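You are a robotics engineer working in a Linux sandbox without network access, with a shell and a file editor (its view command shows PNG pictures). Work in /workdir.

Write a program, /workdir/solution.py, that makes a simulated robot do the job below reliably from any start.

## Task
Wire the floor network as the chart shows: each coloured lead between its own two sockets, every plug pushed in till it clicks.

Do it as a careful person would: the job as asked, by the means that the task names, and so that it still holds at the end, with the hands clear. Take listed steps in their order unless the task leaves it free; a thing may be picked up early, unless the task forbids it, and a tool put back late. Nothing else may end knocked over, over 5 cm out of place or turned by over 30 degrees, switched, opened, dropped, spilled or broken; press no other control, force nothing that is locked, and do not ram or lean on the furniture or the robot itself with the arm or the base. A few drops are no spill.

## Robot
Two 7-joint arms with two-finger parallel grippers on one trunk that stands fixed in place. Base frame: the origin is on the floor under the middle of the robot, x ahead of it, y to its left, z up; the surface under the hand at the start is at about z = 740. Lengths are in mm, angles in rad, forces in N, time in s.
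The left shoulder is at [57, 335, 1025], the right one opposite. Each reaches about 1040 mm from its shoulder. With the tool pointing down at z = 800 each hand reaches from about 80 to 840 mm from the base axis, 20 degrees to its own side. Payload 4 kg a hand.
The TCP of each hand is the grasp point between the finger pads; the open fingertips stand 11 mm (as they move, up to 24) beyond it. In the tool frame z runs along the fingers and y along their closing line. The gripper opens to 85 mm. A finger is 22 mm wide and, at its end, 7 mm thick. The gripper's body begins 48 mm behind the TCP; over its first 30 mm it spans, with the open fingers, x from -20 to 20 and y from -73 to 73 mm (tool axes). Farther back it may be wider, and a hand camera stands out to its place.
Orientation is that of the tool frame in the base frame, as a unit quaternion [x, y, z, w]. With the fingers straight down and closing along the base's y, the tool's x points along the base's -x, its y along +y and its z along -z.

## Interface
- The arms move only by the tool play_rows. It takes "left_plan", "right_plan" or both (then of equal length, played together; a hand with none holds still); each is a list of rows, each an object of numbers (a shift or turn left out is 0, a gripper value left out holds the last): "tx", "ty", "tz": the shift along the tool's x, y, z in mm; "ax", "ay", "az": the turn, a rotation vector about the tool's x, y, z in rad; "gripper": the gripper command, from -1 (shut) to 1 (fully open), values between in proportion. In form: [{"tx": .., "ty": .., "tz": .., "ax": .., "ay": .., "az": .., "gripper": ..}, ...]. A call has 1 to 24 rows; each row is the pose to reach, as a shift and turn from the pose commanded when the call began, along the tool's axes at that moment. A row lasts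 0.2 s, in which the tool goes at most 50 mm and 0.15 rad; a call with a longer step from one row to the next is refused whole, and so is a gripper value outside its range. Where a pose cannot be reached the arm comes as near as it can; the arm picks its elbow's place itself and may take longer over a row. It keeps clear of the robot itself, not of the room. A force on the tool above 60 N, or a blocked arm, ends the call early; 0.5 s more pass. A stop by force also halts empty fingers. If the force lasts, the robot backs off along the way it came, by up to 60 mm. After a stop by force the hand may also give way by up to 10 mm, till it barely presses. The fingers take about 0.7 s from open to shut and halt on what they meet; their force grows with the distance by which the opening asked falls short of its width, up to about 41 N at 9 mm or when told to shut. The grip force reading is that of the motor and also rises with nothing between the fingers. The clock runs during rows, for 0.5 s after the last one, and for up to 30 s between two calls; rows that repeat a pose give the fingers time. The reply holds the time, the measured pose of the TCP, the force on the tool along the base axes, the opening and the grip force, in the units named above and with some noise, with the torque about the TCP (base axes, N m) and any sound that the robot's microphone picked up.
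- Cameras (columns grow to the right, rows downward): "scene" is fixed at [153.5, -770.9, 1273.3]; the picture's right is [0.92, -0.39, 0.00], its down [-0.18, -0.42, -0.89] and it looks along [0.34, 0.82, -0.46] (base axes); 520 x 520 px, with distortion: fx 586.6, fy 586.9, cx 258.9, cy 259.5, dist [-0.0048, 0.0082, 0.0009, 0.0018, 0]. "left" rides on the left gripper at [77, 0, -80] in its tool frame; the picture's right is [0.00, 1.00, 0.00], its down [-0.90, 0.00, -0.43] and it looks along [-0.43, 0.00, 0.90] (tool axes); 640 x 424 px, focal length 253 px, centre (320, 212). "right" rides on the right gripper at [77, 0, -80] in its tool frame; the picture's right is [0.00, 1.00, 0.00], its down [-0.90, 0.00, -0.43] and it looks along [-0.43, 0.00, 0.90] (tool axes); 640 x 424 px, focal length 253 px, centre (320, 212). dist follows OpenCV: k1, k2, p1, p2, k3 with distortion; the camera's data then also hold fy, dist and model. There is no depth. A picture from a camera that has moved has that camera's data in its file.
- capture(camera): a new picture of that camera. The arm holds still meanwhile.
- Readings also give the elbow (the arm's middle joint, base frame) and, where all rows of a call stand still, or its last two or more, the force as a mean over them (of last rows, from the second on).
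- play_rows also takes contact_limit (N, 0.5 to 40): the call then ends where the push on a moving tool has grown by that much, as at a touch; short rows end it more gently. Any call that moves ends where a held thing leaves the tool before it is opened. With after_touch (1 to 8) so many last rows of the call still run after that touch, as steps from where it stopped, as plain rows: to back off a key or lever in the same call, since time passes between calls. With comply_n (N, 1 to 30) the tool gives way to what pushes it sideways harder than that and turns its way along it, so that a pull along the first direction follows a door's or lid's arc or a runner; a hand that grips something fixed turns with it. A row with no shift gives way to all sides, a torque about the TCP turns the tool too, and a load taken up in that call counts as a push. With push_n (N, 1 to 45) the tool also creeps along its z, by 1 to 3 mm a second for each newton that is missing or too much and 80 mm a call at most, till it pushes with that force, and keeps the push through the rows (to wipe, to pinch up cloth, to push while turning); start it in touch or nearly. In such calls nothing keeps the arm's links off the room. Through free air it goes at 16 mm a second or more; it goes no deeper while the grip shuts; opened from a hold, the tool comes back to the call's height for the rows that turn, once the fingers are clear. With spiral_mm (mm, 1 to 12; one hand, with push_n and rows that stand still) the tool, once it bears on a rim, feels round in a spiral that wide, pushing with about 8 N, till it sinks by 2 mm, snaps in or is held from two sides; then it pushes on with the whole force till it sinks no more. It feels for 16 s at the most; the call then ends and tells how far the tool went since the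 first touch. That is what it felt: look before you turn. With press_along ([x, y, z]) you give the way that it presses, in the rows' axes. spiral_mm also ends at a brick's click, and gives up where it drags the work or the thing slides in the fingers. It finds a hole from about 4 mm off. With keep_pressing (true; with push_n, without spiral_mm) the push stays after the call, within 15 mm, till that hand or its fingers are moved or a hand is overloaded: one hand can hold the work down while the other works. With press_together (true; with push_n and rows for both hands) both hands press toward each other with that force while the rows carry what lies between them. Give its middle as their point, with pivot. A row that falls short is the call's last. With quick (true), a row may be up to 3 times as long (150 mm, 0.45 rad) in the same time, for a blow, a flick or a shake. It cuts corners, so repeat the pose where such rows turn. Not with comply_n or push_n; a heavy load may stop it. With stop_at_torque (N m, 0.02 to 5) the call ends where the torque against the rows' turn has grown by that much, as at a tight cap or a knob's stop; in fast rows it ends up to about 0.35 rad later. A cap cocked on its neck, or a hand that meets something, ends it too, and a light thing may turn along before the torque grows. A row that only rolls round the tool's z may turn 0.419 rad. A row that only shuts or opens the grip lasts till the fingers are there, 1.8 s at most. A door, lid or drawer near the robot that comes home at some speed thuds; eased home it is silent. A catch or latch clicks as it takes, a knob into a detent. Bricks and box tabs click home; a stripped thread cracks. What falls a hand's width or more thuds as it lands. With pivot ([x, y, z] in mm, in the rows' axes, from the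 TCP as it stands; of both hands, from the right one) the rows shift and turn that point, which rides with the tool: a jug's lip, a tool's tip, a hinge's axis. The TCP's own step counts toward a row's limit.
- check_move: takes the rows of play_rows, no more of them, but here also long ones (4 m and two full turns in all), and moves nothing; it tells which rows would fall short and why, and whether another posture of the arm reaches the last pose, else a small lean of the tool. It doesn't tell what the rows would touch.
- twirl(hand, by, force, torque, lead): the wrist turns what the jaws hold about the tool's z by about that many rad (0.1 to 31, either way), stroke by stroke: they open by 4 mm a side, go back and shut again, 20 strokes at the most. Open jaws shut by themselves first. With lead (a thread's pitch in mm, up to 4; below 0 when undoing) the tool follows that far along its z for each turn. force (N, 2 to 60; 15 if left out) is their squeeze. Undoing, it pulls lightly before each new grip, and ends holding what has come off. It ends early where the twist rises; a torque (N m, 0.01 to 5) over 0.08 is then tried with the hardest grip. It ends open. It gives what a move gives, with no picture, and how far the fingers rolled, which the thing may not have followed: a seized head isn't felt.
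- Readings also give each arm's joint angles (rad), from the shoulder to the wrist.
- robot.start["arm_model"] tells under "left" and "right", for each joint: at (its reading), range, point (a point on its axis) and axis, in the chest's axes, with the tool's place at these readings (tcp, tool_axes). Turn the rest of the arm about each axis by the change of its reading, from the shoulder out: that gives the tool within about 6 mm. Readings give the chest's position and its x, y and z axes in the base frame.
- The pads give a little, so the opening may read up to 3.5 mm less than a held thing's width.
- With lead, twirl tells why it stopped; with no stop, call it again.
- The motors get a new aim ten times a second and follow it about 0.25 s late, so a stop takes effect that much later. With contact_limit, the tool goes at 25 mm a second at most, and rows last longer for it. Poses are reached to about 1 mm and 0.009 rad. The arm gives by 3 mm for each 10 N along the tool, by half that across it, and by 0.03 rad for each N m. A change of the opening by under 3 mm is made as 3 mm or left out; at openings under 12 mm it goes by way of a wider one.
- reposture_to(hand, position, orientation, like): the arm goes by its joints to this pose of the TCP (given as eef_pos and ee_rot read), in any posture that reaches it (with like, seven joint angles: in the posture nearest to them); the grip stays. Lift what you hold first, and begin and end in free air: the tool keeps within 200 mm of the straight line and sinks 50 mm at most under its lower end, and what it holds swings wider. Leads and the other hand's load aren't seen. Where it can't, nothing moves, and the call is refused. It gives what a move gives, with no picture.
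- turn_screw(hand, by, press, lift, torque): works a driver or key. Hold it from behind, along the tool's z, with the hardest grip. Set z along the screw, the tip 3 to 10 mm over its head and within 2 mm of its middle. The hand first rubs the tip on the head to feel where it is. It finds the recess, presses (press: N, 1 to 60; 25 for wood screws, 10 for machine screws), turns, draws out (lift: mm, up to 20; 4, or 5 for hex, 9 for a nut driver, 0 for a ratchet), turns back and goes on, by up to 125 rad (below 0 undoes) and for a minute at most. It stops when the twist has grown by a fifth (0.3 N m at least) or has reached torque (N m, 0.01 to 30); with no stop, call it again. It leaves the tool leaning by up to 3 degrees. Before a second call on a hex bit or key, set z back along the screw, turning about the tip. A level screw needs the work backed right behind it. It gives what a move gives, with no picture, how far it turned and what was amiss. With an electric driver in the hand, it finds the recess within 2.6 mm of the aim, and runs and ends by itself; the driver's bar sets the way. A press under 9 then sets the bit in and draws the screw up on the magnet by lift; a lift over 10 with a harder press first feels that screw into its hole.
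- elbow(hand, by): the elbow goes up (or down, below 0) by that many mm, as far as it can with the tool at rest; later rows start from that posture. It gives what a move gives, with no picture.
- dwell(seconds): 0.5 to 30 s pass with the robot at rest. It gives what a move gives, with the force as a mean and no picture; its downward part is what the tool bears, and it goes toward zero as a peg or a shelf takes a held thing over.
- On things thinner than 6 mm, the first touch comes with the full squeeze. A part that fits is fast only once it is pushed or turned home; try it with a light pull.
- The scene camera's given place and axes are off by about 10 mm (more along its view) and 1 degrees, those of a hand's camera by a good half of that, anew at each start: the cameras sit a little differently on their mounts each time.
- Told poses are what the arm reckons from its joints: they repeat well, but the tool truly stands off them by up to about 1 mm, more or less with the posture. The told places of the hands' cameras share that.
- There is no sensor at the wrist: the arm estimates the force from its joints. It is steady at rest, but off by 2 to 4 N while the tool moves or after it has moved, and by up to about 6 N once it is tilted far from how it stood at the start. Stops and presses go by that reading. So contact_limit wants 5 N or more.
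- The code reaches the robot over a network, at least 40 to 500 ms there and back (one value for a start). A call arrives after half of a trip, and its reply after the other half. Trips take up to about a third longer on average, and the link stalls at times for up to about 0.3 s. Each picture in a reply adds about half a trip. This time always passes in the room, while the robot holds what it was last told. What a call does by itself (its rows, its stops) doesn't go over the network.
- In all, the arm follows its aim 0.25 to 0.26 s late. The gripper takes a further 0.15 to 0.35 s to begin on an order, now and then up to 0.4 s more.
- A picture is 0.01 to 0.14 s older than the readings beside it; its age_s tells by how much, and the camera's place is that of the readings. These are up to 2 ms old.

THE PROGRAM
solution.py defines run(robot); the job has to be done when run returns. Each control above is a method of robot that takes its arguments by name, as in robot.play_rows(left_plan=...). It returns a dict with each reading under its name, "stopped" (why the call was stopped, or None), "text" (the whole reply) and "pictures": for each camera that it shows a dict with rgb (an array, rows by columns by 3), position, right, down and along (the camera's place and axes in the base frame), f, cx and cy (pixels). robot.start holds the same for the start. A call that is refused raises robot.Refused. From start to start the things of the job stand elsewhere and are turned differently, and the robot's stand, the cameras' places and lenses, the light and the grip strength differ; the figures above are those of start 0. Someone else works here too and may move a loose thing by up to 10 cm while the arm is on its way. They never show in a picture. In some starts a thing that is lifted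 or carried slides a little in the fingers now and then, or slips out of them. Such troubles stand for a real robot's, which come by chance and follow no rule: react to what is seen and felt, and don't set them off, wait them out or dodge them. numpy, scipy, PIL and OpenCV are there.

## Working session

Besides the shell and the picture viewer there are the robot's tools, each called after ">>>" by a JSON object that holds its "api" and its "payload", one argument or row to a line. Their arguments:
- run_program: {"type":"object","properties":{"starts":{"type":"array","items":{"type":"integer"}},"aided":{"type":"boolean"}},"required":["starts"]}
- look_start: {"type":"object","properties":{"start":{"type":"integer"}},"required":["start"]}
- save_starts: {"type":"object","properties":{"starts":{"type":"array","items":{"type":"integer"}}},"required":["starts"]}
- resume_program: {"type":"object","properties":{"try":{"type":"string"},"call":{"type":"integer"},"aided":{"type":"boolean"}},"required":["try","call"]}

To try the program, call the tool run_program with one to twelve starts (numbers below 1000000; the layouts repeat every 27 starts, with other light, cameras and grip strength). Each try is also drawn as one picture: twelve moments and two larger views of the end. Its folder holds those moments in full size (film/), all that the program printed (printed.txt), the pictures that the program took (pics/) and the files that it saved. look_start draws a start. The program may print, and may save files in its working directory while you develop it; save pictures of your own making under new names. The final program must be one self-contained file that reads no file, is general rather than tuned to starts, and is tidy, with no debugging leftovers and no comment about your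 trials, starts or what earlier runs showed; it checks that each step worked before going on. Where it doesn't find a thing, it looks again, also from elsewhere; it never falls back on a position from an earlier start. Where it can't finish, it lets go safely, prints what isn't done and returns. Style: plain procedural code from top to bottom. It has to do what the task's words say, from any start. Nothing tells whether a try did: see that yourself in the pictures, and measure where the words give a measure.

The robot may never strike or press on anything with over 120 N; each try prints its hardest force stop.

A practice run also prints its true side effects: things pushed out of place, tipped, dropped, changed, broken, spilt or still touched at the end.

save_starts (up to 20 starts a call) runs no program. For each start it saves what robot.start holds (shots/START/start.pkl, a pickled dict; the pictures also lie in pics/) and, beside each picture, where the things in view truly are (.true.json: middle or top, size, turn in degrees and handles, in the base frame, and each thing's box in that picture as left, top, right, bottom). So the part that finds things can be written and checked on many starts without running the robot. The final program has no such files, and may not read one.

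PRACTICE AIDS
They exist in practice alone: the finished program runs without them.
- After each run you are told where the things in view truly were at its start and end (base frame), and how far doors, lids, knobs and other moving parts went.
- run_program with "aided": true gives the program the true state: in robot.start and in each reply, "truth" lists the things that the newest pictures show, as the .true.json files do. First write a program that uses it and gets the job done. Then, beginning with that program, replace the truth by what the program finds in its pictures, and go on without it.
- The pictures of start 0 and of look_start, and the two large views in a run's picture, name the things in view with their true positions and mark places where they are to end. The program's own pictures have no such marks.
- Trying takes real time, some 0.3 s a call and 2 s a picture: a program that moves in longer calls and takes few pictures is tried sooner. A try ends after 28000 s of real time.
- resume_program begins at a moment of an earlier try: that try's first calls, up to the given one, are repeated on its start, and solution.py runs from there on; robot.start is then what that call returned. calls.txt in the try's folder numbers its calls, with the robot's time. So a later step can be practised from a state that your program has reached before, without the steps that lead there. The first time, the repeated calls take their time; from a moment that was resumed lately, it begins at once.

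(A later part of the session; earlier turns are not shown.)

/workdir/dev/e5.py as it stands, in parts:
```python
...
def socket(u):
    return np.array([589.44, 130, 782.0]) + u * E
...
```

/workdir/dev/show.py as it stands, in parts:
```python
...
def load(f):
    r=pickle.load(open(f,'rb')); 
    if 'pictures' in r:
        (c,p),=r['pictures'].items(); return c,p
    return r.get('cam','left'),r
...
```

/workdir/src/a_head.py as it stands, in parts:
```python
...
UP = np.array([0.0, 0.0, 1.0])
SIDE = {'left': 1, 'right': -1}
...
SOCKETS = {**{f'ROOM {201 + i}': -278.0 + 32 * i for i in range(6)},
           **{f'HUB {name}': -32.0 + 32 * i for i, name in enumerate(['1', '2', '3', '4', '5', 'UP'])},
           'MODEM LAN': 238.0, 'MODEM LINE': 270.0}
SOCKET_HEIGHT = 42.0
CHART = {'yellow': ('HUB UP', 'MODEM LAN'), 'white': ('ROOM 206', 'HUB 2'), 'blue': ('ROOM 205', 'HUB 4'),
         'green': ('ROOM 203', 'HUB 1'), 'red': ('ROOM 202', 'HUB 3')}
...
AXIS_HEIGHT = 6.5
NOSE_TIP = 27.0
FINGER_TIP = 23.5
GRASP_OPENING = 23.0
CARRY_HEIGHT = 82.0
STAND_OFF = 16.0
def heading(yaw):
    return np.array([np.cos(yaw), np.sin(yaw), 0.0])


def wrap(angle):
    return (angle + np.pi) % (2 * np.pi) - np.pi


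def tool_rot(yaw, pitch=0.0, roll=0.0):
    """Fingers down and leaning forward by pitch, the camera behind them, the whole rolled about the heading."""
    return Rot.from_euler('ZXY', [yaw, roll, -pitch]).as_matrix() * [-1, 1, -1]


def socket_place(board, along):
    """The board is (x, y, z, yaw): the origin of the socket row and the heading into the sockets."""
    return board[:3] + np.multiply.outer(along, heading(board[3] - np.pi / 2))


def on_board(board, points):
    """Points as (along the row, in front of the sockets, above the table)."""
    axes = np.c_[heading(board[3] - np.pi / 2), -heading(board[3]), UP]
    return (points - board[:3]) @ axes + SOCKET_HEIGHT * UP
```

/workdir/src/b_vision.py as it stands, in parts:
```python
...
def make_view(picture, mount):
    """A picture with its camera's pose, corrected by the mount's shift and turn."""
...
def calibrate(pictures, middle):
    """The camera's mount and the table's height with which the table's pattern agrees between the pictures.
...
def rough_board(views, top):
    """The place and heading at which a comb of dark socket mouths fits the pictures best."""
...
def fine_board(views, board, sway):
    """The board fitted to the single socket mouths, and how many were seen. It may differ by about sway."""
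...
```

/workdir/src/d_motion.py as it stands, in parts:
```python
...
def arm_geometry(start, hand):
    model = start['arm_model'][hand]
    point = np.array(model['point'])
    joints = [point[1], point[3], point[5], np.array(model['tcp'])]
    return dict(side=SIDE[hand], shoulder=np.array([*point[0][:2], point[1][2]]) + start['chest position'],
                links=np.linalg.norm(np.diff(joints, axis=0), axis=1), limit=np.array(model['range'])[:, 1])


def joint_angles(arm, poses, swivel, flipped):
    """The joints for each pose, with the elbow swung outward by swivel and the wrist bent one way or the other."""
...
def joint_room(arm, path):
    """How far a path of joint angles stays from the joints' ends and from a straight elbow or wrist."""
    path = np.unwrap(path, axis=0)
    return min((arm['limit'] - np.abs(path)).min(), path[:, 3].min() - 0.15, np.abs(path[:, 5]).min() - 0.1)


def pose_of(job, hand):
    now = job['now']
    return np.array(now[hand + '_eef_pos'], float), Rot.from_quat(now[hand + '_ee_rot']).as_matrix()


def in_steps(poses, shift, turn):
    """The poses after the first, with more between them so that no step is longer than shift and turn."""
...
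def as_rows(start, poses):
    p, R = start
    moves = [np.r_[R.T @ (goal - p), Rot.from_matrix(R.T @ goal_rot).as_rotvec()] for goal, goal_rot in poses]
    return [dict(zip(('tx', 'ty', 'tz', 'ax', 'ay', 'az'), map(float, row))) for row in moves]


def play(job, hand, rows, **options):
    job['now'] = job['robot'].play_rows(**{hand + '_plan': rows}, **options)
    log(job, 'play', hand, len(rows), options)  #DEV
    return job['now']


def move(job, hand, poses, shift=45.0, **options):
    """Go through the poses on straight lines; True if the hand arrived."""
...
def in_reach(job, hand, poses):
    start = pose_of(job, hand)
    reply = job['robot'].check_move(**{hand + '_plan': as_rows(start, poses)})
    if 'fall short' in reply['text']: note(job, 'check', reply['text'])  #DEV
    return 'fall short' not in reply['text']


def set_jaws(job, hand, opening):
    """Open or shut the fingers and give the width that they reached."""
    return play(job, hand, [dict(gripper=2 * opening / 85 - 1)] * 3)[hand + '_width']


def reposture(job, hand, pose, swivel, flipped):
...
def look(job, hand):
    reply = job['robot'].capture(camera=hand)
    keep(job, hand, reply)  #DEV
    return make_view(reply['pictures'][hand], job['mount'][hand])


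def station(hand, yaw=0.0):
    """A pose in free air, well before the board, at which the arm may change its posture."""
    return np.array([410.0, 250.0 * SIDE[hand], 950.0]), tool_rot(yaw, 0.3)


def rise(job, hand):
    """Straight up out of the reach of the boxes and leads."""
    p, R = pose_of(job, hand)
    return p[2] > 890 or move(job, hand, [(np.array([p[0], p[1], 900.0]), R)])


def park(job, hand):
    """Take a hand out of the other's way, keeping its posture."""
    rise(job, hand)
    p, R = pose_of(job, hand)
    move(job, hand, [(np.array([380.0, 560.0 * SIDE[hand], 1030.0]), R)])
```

```bash
cd /workdir && df -h . | tail -1; ls runs/008_start1/pics | head -30 | tr '\n' ' '; python - <<'EOF'
import pickle,cv2,glob
d=pickle.load(open('runs/008_start1/survey.pkl','rb'))
fs=sorted(glob.glob('runs/008_start1/pics/*left.png'))
print([ (cv2.imread(f)[...,::-1]==d['views'][0]['pic']['rgb']).all() for f in fs])
EOF
cat > src/e_plan.py <<'EOF'

# ---------------------------------------------------------------- planning a grasp

def hand_outline(opening):
    """Points on the gripper, its camera and the wrist, in the tool's frame."""
    back = np.r_[0:110:6, 110:340:15]
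    knots = [0, 38, 48, 70, 90, 110, 150, 340]
    wide = np.interp(back, knots, [opening / 2 + 7, opening / 2 + 13, opening / 2 + 33, 56 + opening / 4, 68, 68, 48, 48])
    deep = np.interp(back, knots, [11, 11, 18, 20, 20, 40, 48, 48])
    body = [np.c_[x * deep, y * wide, FINGER_TIP - back] for x in (-1, 1) for y in (-1, 0, 1)]
    camera = list(itertools.product((58, 98), (-23, 23), (-70, -105)))
    return np.vstack(body + [camera])


def clearance(job, hand, pose):
    """How far the hand stays from the boxes, their plank, the things behind them and the seated plugs."""
    p, R = pose
    points = on_board(job['board'][hand], p + hand_outline(GRASP_OPENING) @ R.T)
    blocks = [((-312, -80, -99), (302, 0, 68)), ((-332, -90, -99), (322, 2, 18)), ((-700, -500, -99), (700, -95, 280))]
    blocks += [((SOCKETS[name] - 7, 0, 35), (SOCKETS[name] + 7, 36, 49)) for name in job['seated']]
    return min(np.maximum(low - points, points - high).max(1).min() for low, high in np.array(blocks))


def grasp_pose(plug, pitch, roll, raised=0.0):
    """The fingers astride the boot, their lowest corner just off the table."""
    R = tool_rot(plug['yaw'], pitch, roll)
    height = 1.5 + raised + 11 * np.sin(pitch) + 16 * abs(np.sin(roll)) - AXIS_HEIGHT
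    upright = tool_rot(plug['yaw'], 0.0, roll)[:, 2]
    tips = plug['at'] - heading(plug['yaw']) + height * upright / upright[2]
    return tips - FINGER_TIP * R[:, 2], R


def look_poses(job, hand, grasp):
    """Two poses from which the camera sees the plug: one to the side and higher, one on the way down to it."""
    p, R = grasp
    hover = p - 75 * R[:, 2]
    aside = R[:, 1] * [1, 1, 0]
    aside *= -np.sign(aside @ heading(job['board'][hand][3]) + 1e-6)
    return (hover + 70 * aside + 45 * UP, R), (hover, R)


def tip_pose(board, along, gap, held, pitch, height=0.0):
    """The pose that puts the held plug's tip a gap before a socket. The tip is at held in the tool's frame."""
    R = tool_rot(board[3], pitch)
    return socket_place(board, along) - gap * heading(board[3]) + height * UP - R @ held, R


def nominal_tip(plug, pitch):
    p, R = grasp_pose(plug, pitch, 0.0)
    return R.T @ (plug['at'] + NOSE_TIP * heading(plug['yaw']) - p)


def carry_poses(job, hand, grasp, along, held, pitch):
    """From the grasp up, across and down to the stand-off before the socket."""
    board = job['board'][hand]
    over = tip_pose(board, along, STAND_OFF, held, pitch, CARRY_HEIGHT - SOCKET_HEIGHT)
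    p, R = grasp
    clear = p - 30 * R[:, 2]
    return [(clear, R), (np.r_[clear[:2], over[0][2]], R), over, tip_pose(board, along, STAND_OFF, held, pitch)]


def plan_grasp(job, plug, along):
    """The ways to take the plug to a socket, best first: which hand, how it leans and how its arm is bent."""
    plans = []
    for hand, pitch in itertools.product(SIDE, (0.2, 0.35, 0.5, 0.65)):
        rolls = [roll for roll in (0.0, 0.2, -0.2, 0.35, -0.35, 0.5, -0.5)
                 if clearance(job, hand, grasp_pose(plug, pitch, roll)) > 3]
        if not rolls:
            continue
        grasp, held = grasp_pose(plug, pitch, rolls[0]), nominal_tip(plug, pitch)
        poses = [station(hand), *look_poses(job, hand, grasp), grasp,
                 *carry_poses(job, hand, grasp, along, held, pitch), tip_pose(job['board'][hand], along, -16, held, pitch)]
        poses = in_steps(poses, 80.0, 0.3)
        crossing = max(0.0, -SIDE[hand] * plug['at'][1])
        for flipped, swivel in itertools.product((False, True), np.arange(-0.1, 1.2, 0.2)):
            room = joint_room(job['arm'][hand], joint_angles(job['arm'][hand], poses, swivel, flipped))
            if room > 0.05:
                cost = (4 * max(0.0, 0.4 - room) + 2 * abs(pitch - 0.35) + 2 * abs(rolls[0]) + 0.3 * abs(swivel - 0.5)
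                        + crossing / 400 + 0.25 * (hand != job['hand']) + 0.15 * (flipped != is_flipped(job, hand)))
                plans.append(dict(hand=hand, pitch=pitch, roll=rolls[0], swivel=swivel, flipped=flipped, cost=cost))
    return sorted(plans, key=lambda plan: plan['cost'])


def is_flipped(job, hand):
    return job['now'][hand + '_joint angles'][5] < 0


def travel(job, plan, pose):
    """Bring the planned hand to a pose in the planned posture, with the other hand out of its way."""
    hand, swivel, flipped = plan['hand'], plan['swivel'], plan['flipped']
    if job['hand'] != hand:
        park(job, job['hand'])
        job['hand'] = hand
    rise(job, hand)
    if is_flipped(job, hand) != flipped or not in_reach(job, hand, [pose]):
        move(job, hand, [(station(hand)[0], pose_of(job, hand)[1])])
        if not reposture(job, hand, station(hand), swivel, flipped):
            return False
    if not move(job, hand, [pose]):
        return False
    wanted = joint_angles(job['arm'][hand], [pose], swivel, flipped)[0]
    off = np.abs(wanted - job['now'][hand + '_joint angles']).max()
    note(job, 'posture off', round(off, 2))  #DEV
    return off < 0.35 or (off < 1.6 and reposture(job, hand, pose, swivel, flipped))

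EOF
cat > src/z_dev.py <<'EOF'

import pickle, time
def note(job, *a):
    with open('log.txt', 'a') as f:
        print(f"[{job['now']['time_s']:.0f}]", *[np.round(x, 2).tolist() if isinstance(x, np.ndarray) else round(x, 2) if isinstance(x, float) else x for x in a], file=f)
def log(job, what, hand, *a):
    r = job['now']
    extra = [l for l in r['text'].split('\n') if 'reach' in l or 'touch' in l or 'left the' in l]
    with open('moves.txt', 'a') as f:
        print(f"[{r['time_s']:.0f}]", what, hand, *[{k: v for k, v in x.items() if k != 'press_along'} if isinstance(x, dict) else x for x in a], r[hand + '_eef_pos'], 'F', r[hand + '_force'], 'w', r[hand + '_width'], 'q', np.round(r[hand + '_joint angles'], 1).tolist(), r['stopped'], r.get('heard'), extra, file=f)
    if r.get('heard'): note(job, 'HEARD', r['heard'])
    if r['stopped'] and 'sank' not in r['stopped']: note(job, 'STOPPED', r['stopped'])
def keep(job, hand, reply):
    pic = {k: v for k, v in reply['pictures'][hand].items() if k != 'rgb'}
    job.setdefault('kept', []).append(dict(hand=hand, pic=pic, truth=reply.get('truth'), tag=job.get('tag'), reading={k: v for k, v in job['now'].items() if k.startswith(hand) or k == 'time_s'}, board=dict(job.get('board', {})), seated=list(job.get('seated', []))))
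    if reply.get('truth'): job['truth'] = reply['truth']
    pickle.dump(dict(kept=job['kept'], mount=job['mount'], top=job.get('top')), open('kept.pkl', 'wb'))
EOF
cat > dev/aided1.py <<'EOF'

SURVEY = [(450, 220, 890, -0.5, 0.3, 0.0), (450, 220, 880, 0.1, 0.5, 0.0), (470, 200, 880, 0.5, 0.0, 0.3), (480, 230, 890, 1.4, 0.1, 0.0), (440, 230, 990, 0.2, 0.1, 0.0)]

def move_both(job, goals):
    steps = {hand: in_steps([pose_of(job, hand), goal], 45.0, 0.13) for hand, goal in goals.items()}
    count = max(map(len, steps.values())) + 1
    plans = {hand + '_plan': as_rows(pose_of(job, hand), (path + path[-1:] * count)[:count]) for hand, path in steps.items()}
    job['now'] = job['robot'].play_rows(**plans)
    log(job, 'both', 'left'); log(job, 'both', 'right')

def survey(job):
    robot = job['robot']
    shut = [dict(gripper=-1.0)] * 3
    job['now'] = robot.play_rows(left_plan=shut, right_plan=shut)
    for hand in sorted(SIDE, key=lambda hand: SIDE[hand] * pose_of(job, hand)[0][1]):
        reposture(job, hand, (np.array([420.0, 260.0 * SIDE[hand], 1020.0]), tool_rot(0.2 * SIDE[hand], 0.1)), 0.5, False)
    pictures = {hand: [] for hand in SIDE}
    job['tag'] = 'survey'
    for x, y, z, yaw, pitch, roll in SURVEY:
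        move_both(job, {hand: (np.array([x, side * y, z], float), tool_rot(side * yaw, pitch, side * roll)) for hand, side in SIDE.items()})
        for hand in SIDE:
            reply = robot.capture(camera=hand); keep(job, hand, reply)
            pictures[hand].append(reply['pictures'][hand])
    views, tops = {}, []
    for hand, side in SIDE.items():
        job['mount'][hand], top, misfit = calibrate(pictures[hand], (500, 200 * side))
        note(job, 'calibrated', hand, job['mount'][hand], top, misfit)
        tops.append(top)
        views[hand] = [make_view(picture, job['mount'][hand]) for picture in pictures[hand]]
    job['top'] = np.mean(tops)
    every = views['left'] + views['right']
    board, count = fine_board(every, rough_board(every, job['top']), 10.0)
    job['board'] = {hand: fine_board(views[hand], board, 1.0)[0] for hand in SIDE}
    note(job, 'board', board, count, job['board']['left'], job['board']['right'])
    park(job, 'right'); job['hand'] = 'left'

def true_plugs(job):
    truth = job['now'].get('truth') or job['truth']
    for t in truth:
        pass
    known = job.setdefault('known', {})
    for colour in CHART:
        ts = [t for t in truth if t['name'] == colour + ' plug']
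        ps = [dict(colour=colour, at=np.array(t['centre']) - [0, 0, 0.5], yaw=np.radians(t['yaw'] + 90), tilt=t.get('tilt'), ft=t.get('foot_top_z')) for t in ts]
        if len(ps) == 2: known[colour] = ps
        elif len(ps) == 1 and colour in known:
            k = int(np.argmin([np.linalg.norm(q['at'] - ps[0]['at']) for q in known[colour]])); known[colour][k] = ps[0]
    return known

def loose(job, colour):
    b = job['board']['left']
    ps = [p for p in true_plugs(job)[colour] if not (on_board(b, p['at'])[1] < 20 and on_board(b, p['at'])[2] > 35)]
    return sorted(ps, key=lambda p: on_board(b, p['at'])[0])

def state(job):
    b = job['board']['left']
    note(job, 'state', ' | '.join(c[0] + ' ' + ' '.join('%d,%d,%d@%d/%s' % (*on_board(b, p['at']), np.degrees(wrap(p['yaw'] - b[3])), p['tilt']) for p in loose(job, c)) for c in CHART))

def in_hand(job, hand, colour, what):
    p, R = pose_of(job, hand)
    q = min(true_plugs(job)[colour], key=lambda q: np.linalg.norm(q['at'] - p))
    note(job, what, 'in hand', R.T @ (q['at'] - p), 'tilt', q['tilt'], 'w', job['now'][hand + '_width'], 'F', job['now'][hand + '_force'])
    return R.T @ (q['at'] - p)

def wire(job, colour, end):
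    name = CHART[colour][end]; along = SOCKETS[name]
    plug = loose(job, colour)[-end]
    plans = plan_grasp(job, plug, along)
    note(job, '=== ', colour, name, on_board(job['board']['left'], plug['at']), plans[:1] and {k: round(v, 2) if isinstance(v, float) else v for k, v in plans[0].items()})
    if not plans: return False
    plan = plans[0]; hand, pitch = plan['hand'], plan['pitch']
    side, hover = look_poses(job, hand, grasp_pose(plug, pitch, plan['roll']))
    if not travel(job, plan, side):
        note(job, 'travel failed'); return False
    if abs(job['now'][hand + '_width'] - GRASP_OPENING) > 3: set_jaws(job, hand, GRASP_OPENING)
    job['tag'] = ('side', colour, end, plan); look(job, hand)
    move(job, hand, [hover])
    job['tag'] = ('hover', colour, end, plan); look(job, hand)
    now = loose(job, colour)[-end]
    if np.linalg.norm(now['at'] - plug['at']) > 10:
        note(job, 'MOVED', now['at'] - plug['at']); return False
    plug = now
    grasp, held = grasp_pose(plug, pitch, plan['roll']), nominal_tip(plug, pitch)
    carry = carry_poses(job, hand, grasp, along, held, pitch)
    if not in_reach(job, hand, [grasp] + carry + [tip_pose(job['board'][hand], along, -16, held, pitch)]):
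        note(job, 'NOT IN REACH'); return False
    move(job, hand, [(grasp[0] - 20 * grasp[1][:, 2], grasp[1])])
    ok = move(job, hand, [grasp], shift=5, contact_limit=8)
    width = set_jaws(job, hand, 0)
    first = in_hand(job, hand, colour, 'grasped %s' % ok)
    if not 13 < width < 16:
        job['tag'] = ('bad', colour, end, plan); look(job, hand)
        note(job, 'BAD WIDTH'); set_jaws(job, hand, GRASP_OPENING); move(job, hand, [hover]); return False
    if not move(job, hand, carry, shift=25):
        note(job, 'CARRY FAILED')
    job['tag'] = ('standoff', colour, end, plan); view = look(job, hand)
    second = in_hand(job, hand, colour, 'standoff')
    if job['now'][hand + '_width'] < 10:
        note(job, 'LOST'); set_jaws(job, hand, GRASP_OPENING); return False
    if np.linalg.norm(second - first) > 2.5:
        note(job, 'SLID', second - first); held = held + second - first
    board, count = fine_board([view], job['board'][hand], 1.0)
    note(job, 'local board', count, socket_place(board, along) - socket_place(job['board'][hand], along))
    for push in (30, 45):
        if push == 30: move(job, hand, [tip_pose(board, along, 2.5, held, pitch)], shift=8)
        p0, R = pose_of(job, hand)
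        t0 = job['now']['time_s']
        r = play(job, hand, [{}] * 4, push_n=push, spiral_mm=4, press_along=(R.T @ heading(board[3])).tolist())
        p, R = pose_of(job, hand)
        note(job, 'pushed', push, r.get('heard'), 'dt', r['time_s'] - t0, 'tip', on_board(board, p + R @ held) - [along, 0, 42], [l for l in r['text'].split('\n') if 'touch' in l])
        if 'snap' in str(r.get('heard')): break
    else:
        job['tag'] = ('nosnap', colour, end, plan); look(job, hand)
        note(job, 'NO SNAP')
    job['seated'].append(name)
    set_jaws(job, hand, GRASP_OPENING)
    p, R = pose_of(job, hand)
    up = p - 45 * R[:, 2]
    move(job, hand, [(up, R), (np.r_[up[:2] - 110 * heading(board[3])[:2], 960], tool_rot(board[3], 0.15))])
    job['tag'] = ('after', colour, end, plan); look(job, hand)
    state(job)
    return True

def run(robot):
    job = dict(robot=robot, now=robot.start, truth=robot.start['truth'], arm={hand: arm_geometry(robot.start, hand) for hand in SIDE}, mount={}, seated=[])
    true_plugs(job)
    survey(job)
    state(job)
    for colour, end in [(c, 0) for c in CHART] + [(c, 1) for c in ('green', 'white', 'red', 'blue', 'yellow')]:
        for attempt in range(2):
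            if wire(job, colour, end): break
    job['tag'] = 'end'
    park(job, job['hand']); look(job, job['hand'])
    print('seated', len(job['seated']))
EOF
cat src/a_head.py src/b_vision.py src/d_motion.py src/e_plan.py src/z_dev.py dev/aided1.py > solution.py; python -c "import solution"
```

```text
/dev/vda        252G  1.8G   80G   3% /
000_left.json 000_left.png 000_right.json 000_right.png 000_scene.json 000_scene.png 002_left.json 002_left.png 003_right.json 003_right.png 005_left.json 005_left.png 006_right.json 006_right.png 009_left.json 009_left.png 010_right.json 010_right.png 012_left.json 012_left.png 013_right.json 013_right.png 015_left.json 015_left.png 017_right.json 017_right.png [np.False_, np.True_, np.False_, np.False_, np.False_, np.False_]
```

>>> {"api": "run_program", "payload": {
  "starts": [0,1,5,12],
  "aided": true
}}

```text
start 0: the program ran to its end; ended at 397 s after 209 calls; force stops 0; side effects: none; picture: runs/010_start0/film.png
truly, at the start (base frame, mm): red lead middle [363.0, 169.0, 743.0]; red plug middle [346.0, 436.0, 747.0], turned 4.0 degrees; red plug middle [371.0, -98.0, 747.0], turned 179.0 degrees; green lead middle [402.0, -46.0, 743.0]; green plug middle [385.0, 222.0, 747.0], turned 2.0 degrees; green plug middle [405.0, -313.0, 747.0], turned 179.0 degrees; yellow lead middle [523.0, -58.0, 743.0]; yellow plug middle [529.0, 209.0, 747.0], turned -1.0 degrees; yellow plug middle [517.0, -326.0, 747.0], turned 179.0 degrees; blue lead middle [460.0, 66.0, 743.0]; blue plug middle [416.0, 330.0, 747.0], turned 9.0 degrees; blue plug middle [504.0, -198.0, 747.0], turned -171.0 degrees; white lead middle [498.0, 151.0, 743.0]; white plug middle [491.0, 419.0, 747.0], turned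 1.0 degrees; white plug middle [505.0, -116.0, 747.0], turned -179.0 degrees; wiring chart middle [813.0, 288.0, 862.0], turned -86.0 degrees
truly, at the end (base frame, mm): red lead middle [445.0, 229.0, 762.0]; red plug middle [559.0, 375.0, 782.0], turned -85.0 degrees; red plug middle [580.0, 99.0, 782.0], turned -86.0 degrees; green lead middle [434.0, 244.0, 762.0]; green plug middle [561.0, 344.0, 782.0], turned -86.0 degrees; green plug middle [575.0, 163.0, 782.0], turned -86.0 degrees; yellow lead middle [536.0, 34.0, 771.0]; yellow plug middle [580.0, 5.0, 783.0], turned -92.0 degrees; yellow plug middle [576.0, -113.0, 749.0], turned -64.0 degrees; blue lead middle [441.0, 154.0, 759.0]; blue plug middle [566.0, 279.0, 782.0], turned -84.0 degrees; blue plug middle [578.0, 67.0, 782.0], turned -86.0 degrees; white lead middle [438.0, 172.0, 760.0]; white plug middle [568.0, 248.0, 782.0], turned -88.0 degrees; white plug middle [577.0, 131.0, 782.0], turned -85.0 degrees
seated 10

start 1: the program ran to its end; ended at 396 s after 206 calls; force stops 0; side effects: none; picture: runs/010_start1/film.png
truly, at the start (base frame, mm): red lead middle [484.0, 307.0, 743.0]; red plug middle [491.0, 574.0, 747.0], turned -1.0 degrees; red plug middle [479.0, 40.0, 747.0], turned 179.0 degrees; green lead middle [525.0, 85.0, 743.0]; green plug middle [491.0, 350.0, 747.0], turned 7.0 degrees; green plug middle [558.0, -181.0, 747.0], turned -173.0 degrees; yellow lead middle [601.0, 19.0, 743.0]; yellow plug middle [545.0, 280.0, 747.0], turned 12.0 degrees; yellow plug middle [656.0, -243.0, 747.0], turned -168.0 degrees; blue lead middle [682.0, 324.0, 743.0]; blue plug middle [661.0, 591.0, 747.0], turned 5.0 degrees; blue plug middle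 [703.0, 58.0, 747.0], turned -175.0 degrees; white lead middle [648.0, 178.0, 743.0]; white plug middle [624.0, 445.0, 747.0], turned 5.0 degrees; white plug middle [671.0, -88.0, 747.0], turned -175.0 degrees
truly, at the end (base frame, mm): red lead middle [635.0, 264.0, 756.0]; red plug middle [677.0, 427.0, 782.0], turned -83.0 degrees; red plug middle [712.0, 153.0, 782.0], turned -84.0 degrees; green lead middle [557.0, 293.0, 761.0]; green plug middle [684.0, 396.0, 782.0], turned -84.0 degrees; green plug middle [699.0, 215.0, 783.0], turned -82.0 degrees; yellow lead middle [636.0, 116.0, 770.0]; yellow plug middle [724.0, 57.0, 781.0], turned -82.0 degrees; yellow plug middle [666.0, 66.0, 770.0], turned -58.0 degrees; blue lead middle [597.0, 159.0, 757.0]; blue plug middle [690.0, 332.0, 782.0], turned -82.0 degrees; blue plug middle [708.0, 98.0, 749.0], turned -57.0 degrees; white lead middle [564.0, 228.0, 764.0]; white plug middle [695.0, 301.0, 782.0], turned -83.0 degrees; white plug middle [709.0, 184.0, 782.0], turned -84.0 degrees
seated 9

start 5: the program ran to its end; ended at 355 s after 185 calls; force stops 0; side effects: none; picture: runs/010_start5/film.png
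truly, at the start (base frame, mm): red lead middle [313.0, 116.0, 743.0]; red plug middle [283.0, 382.0, 747.0], turned 6.0 degrees; red plug middle [342.0, -150.0, 747.0], turned -174.0 degrees; green lead middle [373.0, -128.0, 743.0]; green plug middle [363.0, 139.0, 747.0], turned 2.0 degrees; green plug middle [383.0, -395.0, 747.0], turned -178.0 degrees; yellow lead middle [438.0, -50.0, 745.0]; yellow plug middle [378.0, 210.0, 747.0], turned 13.0 degrees; yellow plug middle [496.0, -310.0, 747.0], turned -165.0 degrees; blue lead middle [405.0, 84.0, 744.0]; blue plug middle [327.0, 340.0, 747.0], turned 16.0 degrees; blue plug middle [479.0, -173.0, 747.0], turned -164.0 degrees; white lead middle [547.0, 171.0, 743.0]; white plug middle [524.0, 437.0, 747.0], turned 5.0 degrees; white plug middle [570.0, -96.0, 747.0], turned -175.0 degrees; separator leaflet middle [814.0, -182.0, 873.0], turned 97.0 degrees
truly, at the end (base frame, mm): red lead middle [429.0, 167.0, 761.0]; red plug middle [537.0, 317.0, 782.0], turned -83.0 degrees; red plug middle [568.0, 42.0, 782.0], turned -84.0 degrees; green lead middle [395.0, 103.0, 751.0]; green plug middle [540.0, 285.0, 782.0], turned -82.0 degrees; green plug middle [372.0, -153.0, 747.0], turned -174.0 degrees; yellow lead middle [486.0, -52.0, 771.0]; yellow plug middle [578.0, -53.0, 782.0], turned -86.0 degrees; yellow plug middle [592.0, -161.0, 783.0], turned -83.0 degrees; blue lead middle [431.0, 94.0, 760.0]; blue plug middle [544.0, 222.0, 782.0], turned -85.0 degrees; blue plug middle [572.0, 10.0, 782.0], turned -83.0 degrees; white lead middle [458.0, 30.0, 751.0]; white plug middle [586.0, -165.0, 747.0], turned -130.0 degrees
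seated 8

start 12: the program ran to its end; ended at 425 s after 213 calls; force stops 0; side effects: none; picture: runs/010_start12/film.png
truly, at the start (base frame, mm): red lead middle [415.0, -112.0, 743.0]; red plug middle [450.0, 153.0, 747.0], turned -7.0 degrees; red plug middle [380.0, -378.0, 747.0], turned 172.0 degrees; green lead middle [429.0, -222.0, 743.0]; green plug middle [455.0, 43.0, 747.0], turned 3.0 degrees; green plug middle [371.0, -482.0, 747.0], turned 168.0 degrees; yellow lead middle [534.0, -360.0, 744.0]; yellow plug middle [525.0, -94.0, 747.0], turned -1.0 degrees; yellow plug middle [533.0, -626.0, 747.0], turned 178.0 degrees; blue lead middle [494.0, -149.0, 743.0]; blue plug middle [511.0, 118.0, 747.0], turned 1.0 degrees; blue plug middle [438.0, -408.0, 747.0], turned 159.0 degrees; white lead middle [546.0, -279.0, 743.0]; white plug middle [643.0, -29.0, 747.0], turned -21.0 degrees; white plug middle [449.0, -528.0, 747.0], turned 158.0 degrees; separator leaflet middle [800.0, -522.0, 873.0], turned 78.0 degrees
truly, at the end (base frame, mm): red lead middle [543.0, -71.0, 761.0]; red plug middle [693.0, 39.0, 782.0], turned -101.0 degrees; red plug middle [637.0, -231.0, 782.0], turned -102.0 degrees; green lead middle [536.0, -55.0, 761.0]; green plug middle [687.0, 8.0, 782.0], turned -102.0 degrees; green plug middle [651.0, -169.0, 782.0], turned -102.0 degrees; yellow lead middle [537.0, -280.0, 784.0]; yellow plug middle [612.0, -325.0, 781.0], turned -100.0 degrees; yellow plug middle [590.0, -379.0, 754.0], turned -53.0 degrees; blue lead middle [500.0, -164.0, 753.0]; blue plug middle [668.0, -55.0, 782.0], turned -97.0 degrees; blue plug middle [538.0, -376.0, 747.0], turned -147.0 degrees; white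 lead middle [518.0, -135.0, 757.0]; white plug middle [663.0, -85.0, 781.0], turned -101.0 degrees; white plug middle [644.0, -200.0, 782.0], turned -101.0 degrees
seated 9
```

```bash
cd /workdir; cut -c1-230 runs/010_start0/log.txt | grep -v -E "posture off|HEARD snap"
```

```text
[22] calibrated left [3.58, -5.8, -8.14, -0.0, -0.0, 0.01] 741.0 0.2
[22] calibrated right [-7.05, -1.04, -1.68, 0.0, -0.01, 0.0] 740.37 0.11
[22] board [589.07, 133.11, 781.29, 0.08] 58 [589.11, 133.11, 781.0, 0.07] [589.1, 133.0, 781.7, 0.07]
[29] state y -80,54,7@84/90 452,105,7@-95/90 | w -292,76,7@86/90 242,102,7@-93/90 | b -209,158,7@94/90 323,109,7@-85/90 | g -103,197,7@87/90 431,216,7@-95/90 | r -319,220,7@89/90 214,234,7@-95/90
[29] ===  yellow HUB UP [-80.1, 54.36, 7.5] {'hand': 'left', 'pitch': 0.35, 'roll': -0.2, 'swivel': np.float64(0.5), 'flipped': False, 'cost': np.float64(0.66)}
[42] grasped True in hand [0.13, 1.1, 27.08] tilt 90 w 14.7 F [0.6, 0.9, 2.2]
[47] standoff in hand [-0.19, -1.19, 26.69] tilt 90 w 14.7 F [1.0, -0.3, -1.3]
[47] local board 5 [0.8, 0.76, 0.77]
[56] pushed 30 None dt 7.3 tip [0.96, -6.93, 2.48] ['the left tool went since the first touch: [9.4, 0.0, 8.2]']
[69] pushed 45 None dt 13.8 tip [1.41, -15.2, -3.86] ['the left tool went since the first touch: [13.2, 2.3, -1.2]']
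[69] NO SNAP
[73] state y 512,112,7@-120/90 | w -292,76,7@86/90 242,102,7@-92/90 | b -209,158,7@94/90 323,109,7@-85/90 | g -103,197,7@87/90 431,216,7@-95/90 | r -319,220,7@89/90 214,234,7@-95/90
[73] ===  white ROOM 206 [-292.33, 76.81, 7.5] {'hand': 'left', 'pitch': 0.35, 'roll': 0.0, 'swivel': np.float64(0.5), 'flipped': False, 'cost': np.float64(0.29)}
[83] grasped True in hand [-0.76, -0.48, 22.49] tilt 90 w 14.5 F [0.3, 1.2, 0.6]
[88] standoff in hand [-1.4, -1.18, 23.09] tilt 89 w 14.5 F [-1.8, -0.3, 0.1]
[88] local board 6 [-0.01, 0.11, 0.65]
[94] pushed 30 snap dt 4.3 tip [1.27, -14.86, -1.07] ['the left tool went since the first touch: [10.1, 0.5, 0.5]']
[97] state y 513,112,7@-120/90 | w 246,103,7@-82/90 | b -209,158,7@94/90 323,109,7@-85/90 | g -102,197,7@87/90 431,216,7@-95/90 | r -319,220,7@89/90 214,234,7@-95/90
[97] ===  blue ROOM 205 [-209.09, 158.15, 7.5] {'hand': 'left', 'pitch': 0.35, 'roll': 0.0, 'swivel': np.float64(0.5), 'flipped': False, 'cost': np.float64(0.33)}
[107] grasped True in hand [-0.48, -0.09, 22.91] tilt 90 w 14.5 F [0.0, 0.6, -0.5]
[112] standoff in hand [-1.16, -0.88, 22.71] tilt 90 w 14.5 F [-0.4, 1.4, -0.3]
[112] local board 5 [0.28, -0.12, 0.7]
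[131] pushed 30 None dt 17.6 tip [0.92, -9.67, -0.06] ['the left tool went since the first touch: [5.1, 0.0, 0.3]']
[141] pushed 45 snap dt 9.8 tip [1.22, -16.11, -3.9] ['the left tool went since the first touch: [9.1, 1.6, 0.7]']
[145] state y 513,112,7@-120/90 | w 246,103,7@-82/90 | b 304,111,7@-79/90 | g -102,197,7@87/90 431,216,7@-95/90 | r -319,220,7@89/90 214,234,7@-95/90
[145] ===  green ROOM 203 [-102.67, 197.09, 7.5] {'hand': 'left', 'pitch': 0.35, 'roll': 0.0, 'swivel': np.float64(0.5), 'flipped': False, 'cost': np.float64(0.33)}
[155] grasped True in hand [-1.42, -0.57, 24.27] tilt 94 w 14.7 F [2.1, 0.2, 4.3]
[159] standoff in hand [-2.44, -0.78, 24.24] tilt 94 w 14.7 F [-0.1, -0.5, -0.8]
[159] local board 0 [0.0, 0.0, 0.0]
[167] pushed 30 snap dt 6.3 tip [1.11, -13.02, -1.15] ['the left tool went since the first touch: [13.6, 0.3, 2.6]']
[171] state y 513,112,7@-120/90 | w 246,103,7@-82/90 | b 303,111,7@-79/90 | g 221,200,7@-90/90 | r -319,220,7@89/90 214,234,7@-95/90
[171] ===  red ROOM 202 [-319.95, 220.16, 7.5] {'hand': 'left', 'pitch': 0.35, 'roll': 0.0, 'swivel': np.float64(0.5), 'flipped': False, 'cost': np.float64(1.21)}
[184] grasped True in hand [-1.15, -0.75, 23.25] tilt 90 w 14.5 F [1.2, -0.1, 0.8]
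[185] STOPPED stopped in row 7 (left hand): the held thing left the tool; the commanded pose is now the measured one
[185] CARRY FAILED
[185] standoff in hand [11.71, 26.7, 97.35] tilt 90 w 0.0 F [-0.3, 0.2, -1.4]
[185] LOST
[187] ===  red ROOM 202 [-319.92, 206.13, 7.5] {'hand': 'left', 'pitch': 0.35, 'roll': 0.0, 'swivel': np.float64(0.5), 'flipped': False, 'cost': np.float64(1.24)}
[196] grasped True in hand [-1.33, -0.75, 22.73] tilt 90 w 14.5 F [0.6, -0.7, 0.1]
[201] standoff in hand [-1.82, -0.46, 23.46] tilt 90 w 14.5 F [-0.2, -0.4, 0.4]
[201] local board 0 [0.0, 0.0, 0.0]
[207] pushed 30 snap dt 4.4 tip [1.03, -14.02, -0.78] ['the left tool went since the first touch: [7.3, 0.3, 0.7]']
[210] state y 513,112,7@-120/90 | w 246,103,7@-82/90 | b 303,111,7@-79/90 | g 221,200,7@-90/90 | r 181,232,7@-91/90
[210] ===  green HUB 1 [221.93, 200.98, 7.5] {'hand': 'right', 'pitch': 0.35, 'roll': 0.0, 'swivel': np.float64(0.5), 'flipped': False, 'cost': np.float64(0.48)}
[226] grasped True in hand [-1.03, -0.32, 22.93] tilt 90 w 14.5 F [1.5, -0.3, -0.5]
[231] standoff in hand [-0.05, 0.6, 22.8] tilt 90 w 14.5 F [1.2, 0.4, -1.0]
[231] local board 3 [-0.22, -0.95, 0.66]
[237] pushed 30 snap dt 4.7 tip [0.16, -16.22, -1.06] ['the right tool went since the first touch: [7.1, 0.8, 0.9]']
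[241] state y 513,112,7@-120/90 | w 246,103,7@-82/90 | b 303,111,7@-79/90 | g  | r 173,232,7@-92/90
[241] ===  white HUB 2 [246.17, 103.5, 7.5] {'hand': 'right', 'pitch': 0.35, 'roll': 0.0, 'swivel': np.float64(0.5), 'flipped': False, 'cost': np.float64(0.08)}
[251] grasped True in hand [-9.01, -2.01, 27.37] tilt 93 w 15.6 F [-2.5, 0.2, 9.2]
[255] CARRY FAILED
[255] standoff in hand [-10.02, -0.62, 27.4] tilt 97 w 15.2 F [0.8, 0.6, -0.3]
[255] local board 1 [-0.19, -1.23, 0.5]
[265] pushed 30 snap dt 8.6 tip [-0.16, -6.5, -2.74] ['the right tool went since the first touch: [14.0, 0.1, 2.3]']
[269] state y 300,36,8@90/84 | w  | b 302,109,7@-80/90 | g  | r 159,233,7@-83/90
[269] ===  red HUB 3 [159.37, 233.47, 7.5] {'hand': 'right', 'pitch': 0.35, 'roll': 0.0, 'swivel': np.float64(0.5), 'flipped': False, 'cost': np.float64(0.25)}
[279] grasped True in hand [-1.5, -0.54, 23.17] tilt 90 w 14.5 F [2.5, -0.3, -0.1]
[283] standoff in hand [-1.9, 0.09, 24.2] tilt 92 w 14.5 F [0.8, 0.2, -0.7]
[283] local board 0 [0.0, 0.0, 0.0]
[288] pushed 30 snap dt 3.7 tip [1.46, -14.99, -1.43] ['the right tool went since the first touch: [12.7, 1.3, 1.7]']
[292] state y 300,36,8@89/82 | w  | b 302,109,7@-80/90 | g  | r 
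[292] ===  blue HUB 4 [302.86, 109.69, 7.5] {'hand': 'right', 'pitch': 0.35, 'roll': 0.0, 'swivel': np.float64(0.5), 'flipped': False, 'cost': np.float64(0.15)}
[302] grasped True in hand [-2.05, -0.45, 22.03] tilt 90 w 14.5 F [1.5, -0.8, -0.5]
[306] standoff in hand [-2.53, 0.01, 22.64] tilt 90 w 14.5 F [2.5, 1.6, -0.4]
[306] local board 1 [-0.13, -0.37, 0.57]
[313] pushed 30 None dt 6.0 tip [0.85, -9.69, -2.9] ['the right tool went since the first touch: [7.0, 0.7, 1.5]']
[330] pushed 45 None dt 17.0 tip [0.7, -10.11, -3.82] ['the right tool went since the first touch: [0.5, -0.9, -0.4]']
[330] NO SNAP
[335] state y 300,35,9@89/80 | w  | b  | g  | r 
[335] ===  yellow MODEM LAN [300.33, 35.3, 9.5] {'hand': 'right', 'pitch': 0.5, 'roll': 0.0, 'swivel': np.float64(0.9), 'flipped': True, 'cost': np.float64(0.86)}
[362] grasped True in hand [-0.48, 0.23, 24.29] tilt 80 w 14.5 F [0.8, 0.2, -1.0]
[366] standoff in hand [0.24, 0.02, 24.76] tilt 80 w 14.5 F [1.5, 0.2, -0.2]
[366] local board 0 [0.0, 0.0, 0.0]
[371] pushed 30 None dt 3.0 tip [1.26, -0.04, -5.54] ['the right tool went since the first touch: [6.4, 0.7, -1.6]']
[388] pushed 45 None dt 16.8 tip [3.52, -1.17, -3.16] ['the right tool went since the first touch: [5.6, -3.0, 7.8]']
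[388] NO SNAP
[393] state y 244,31,9@21/99 | w  | b  | g  | r 
```

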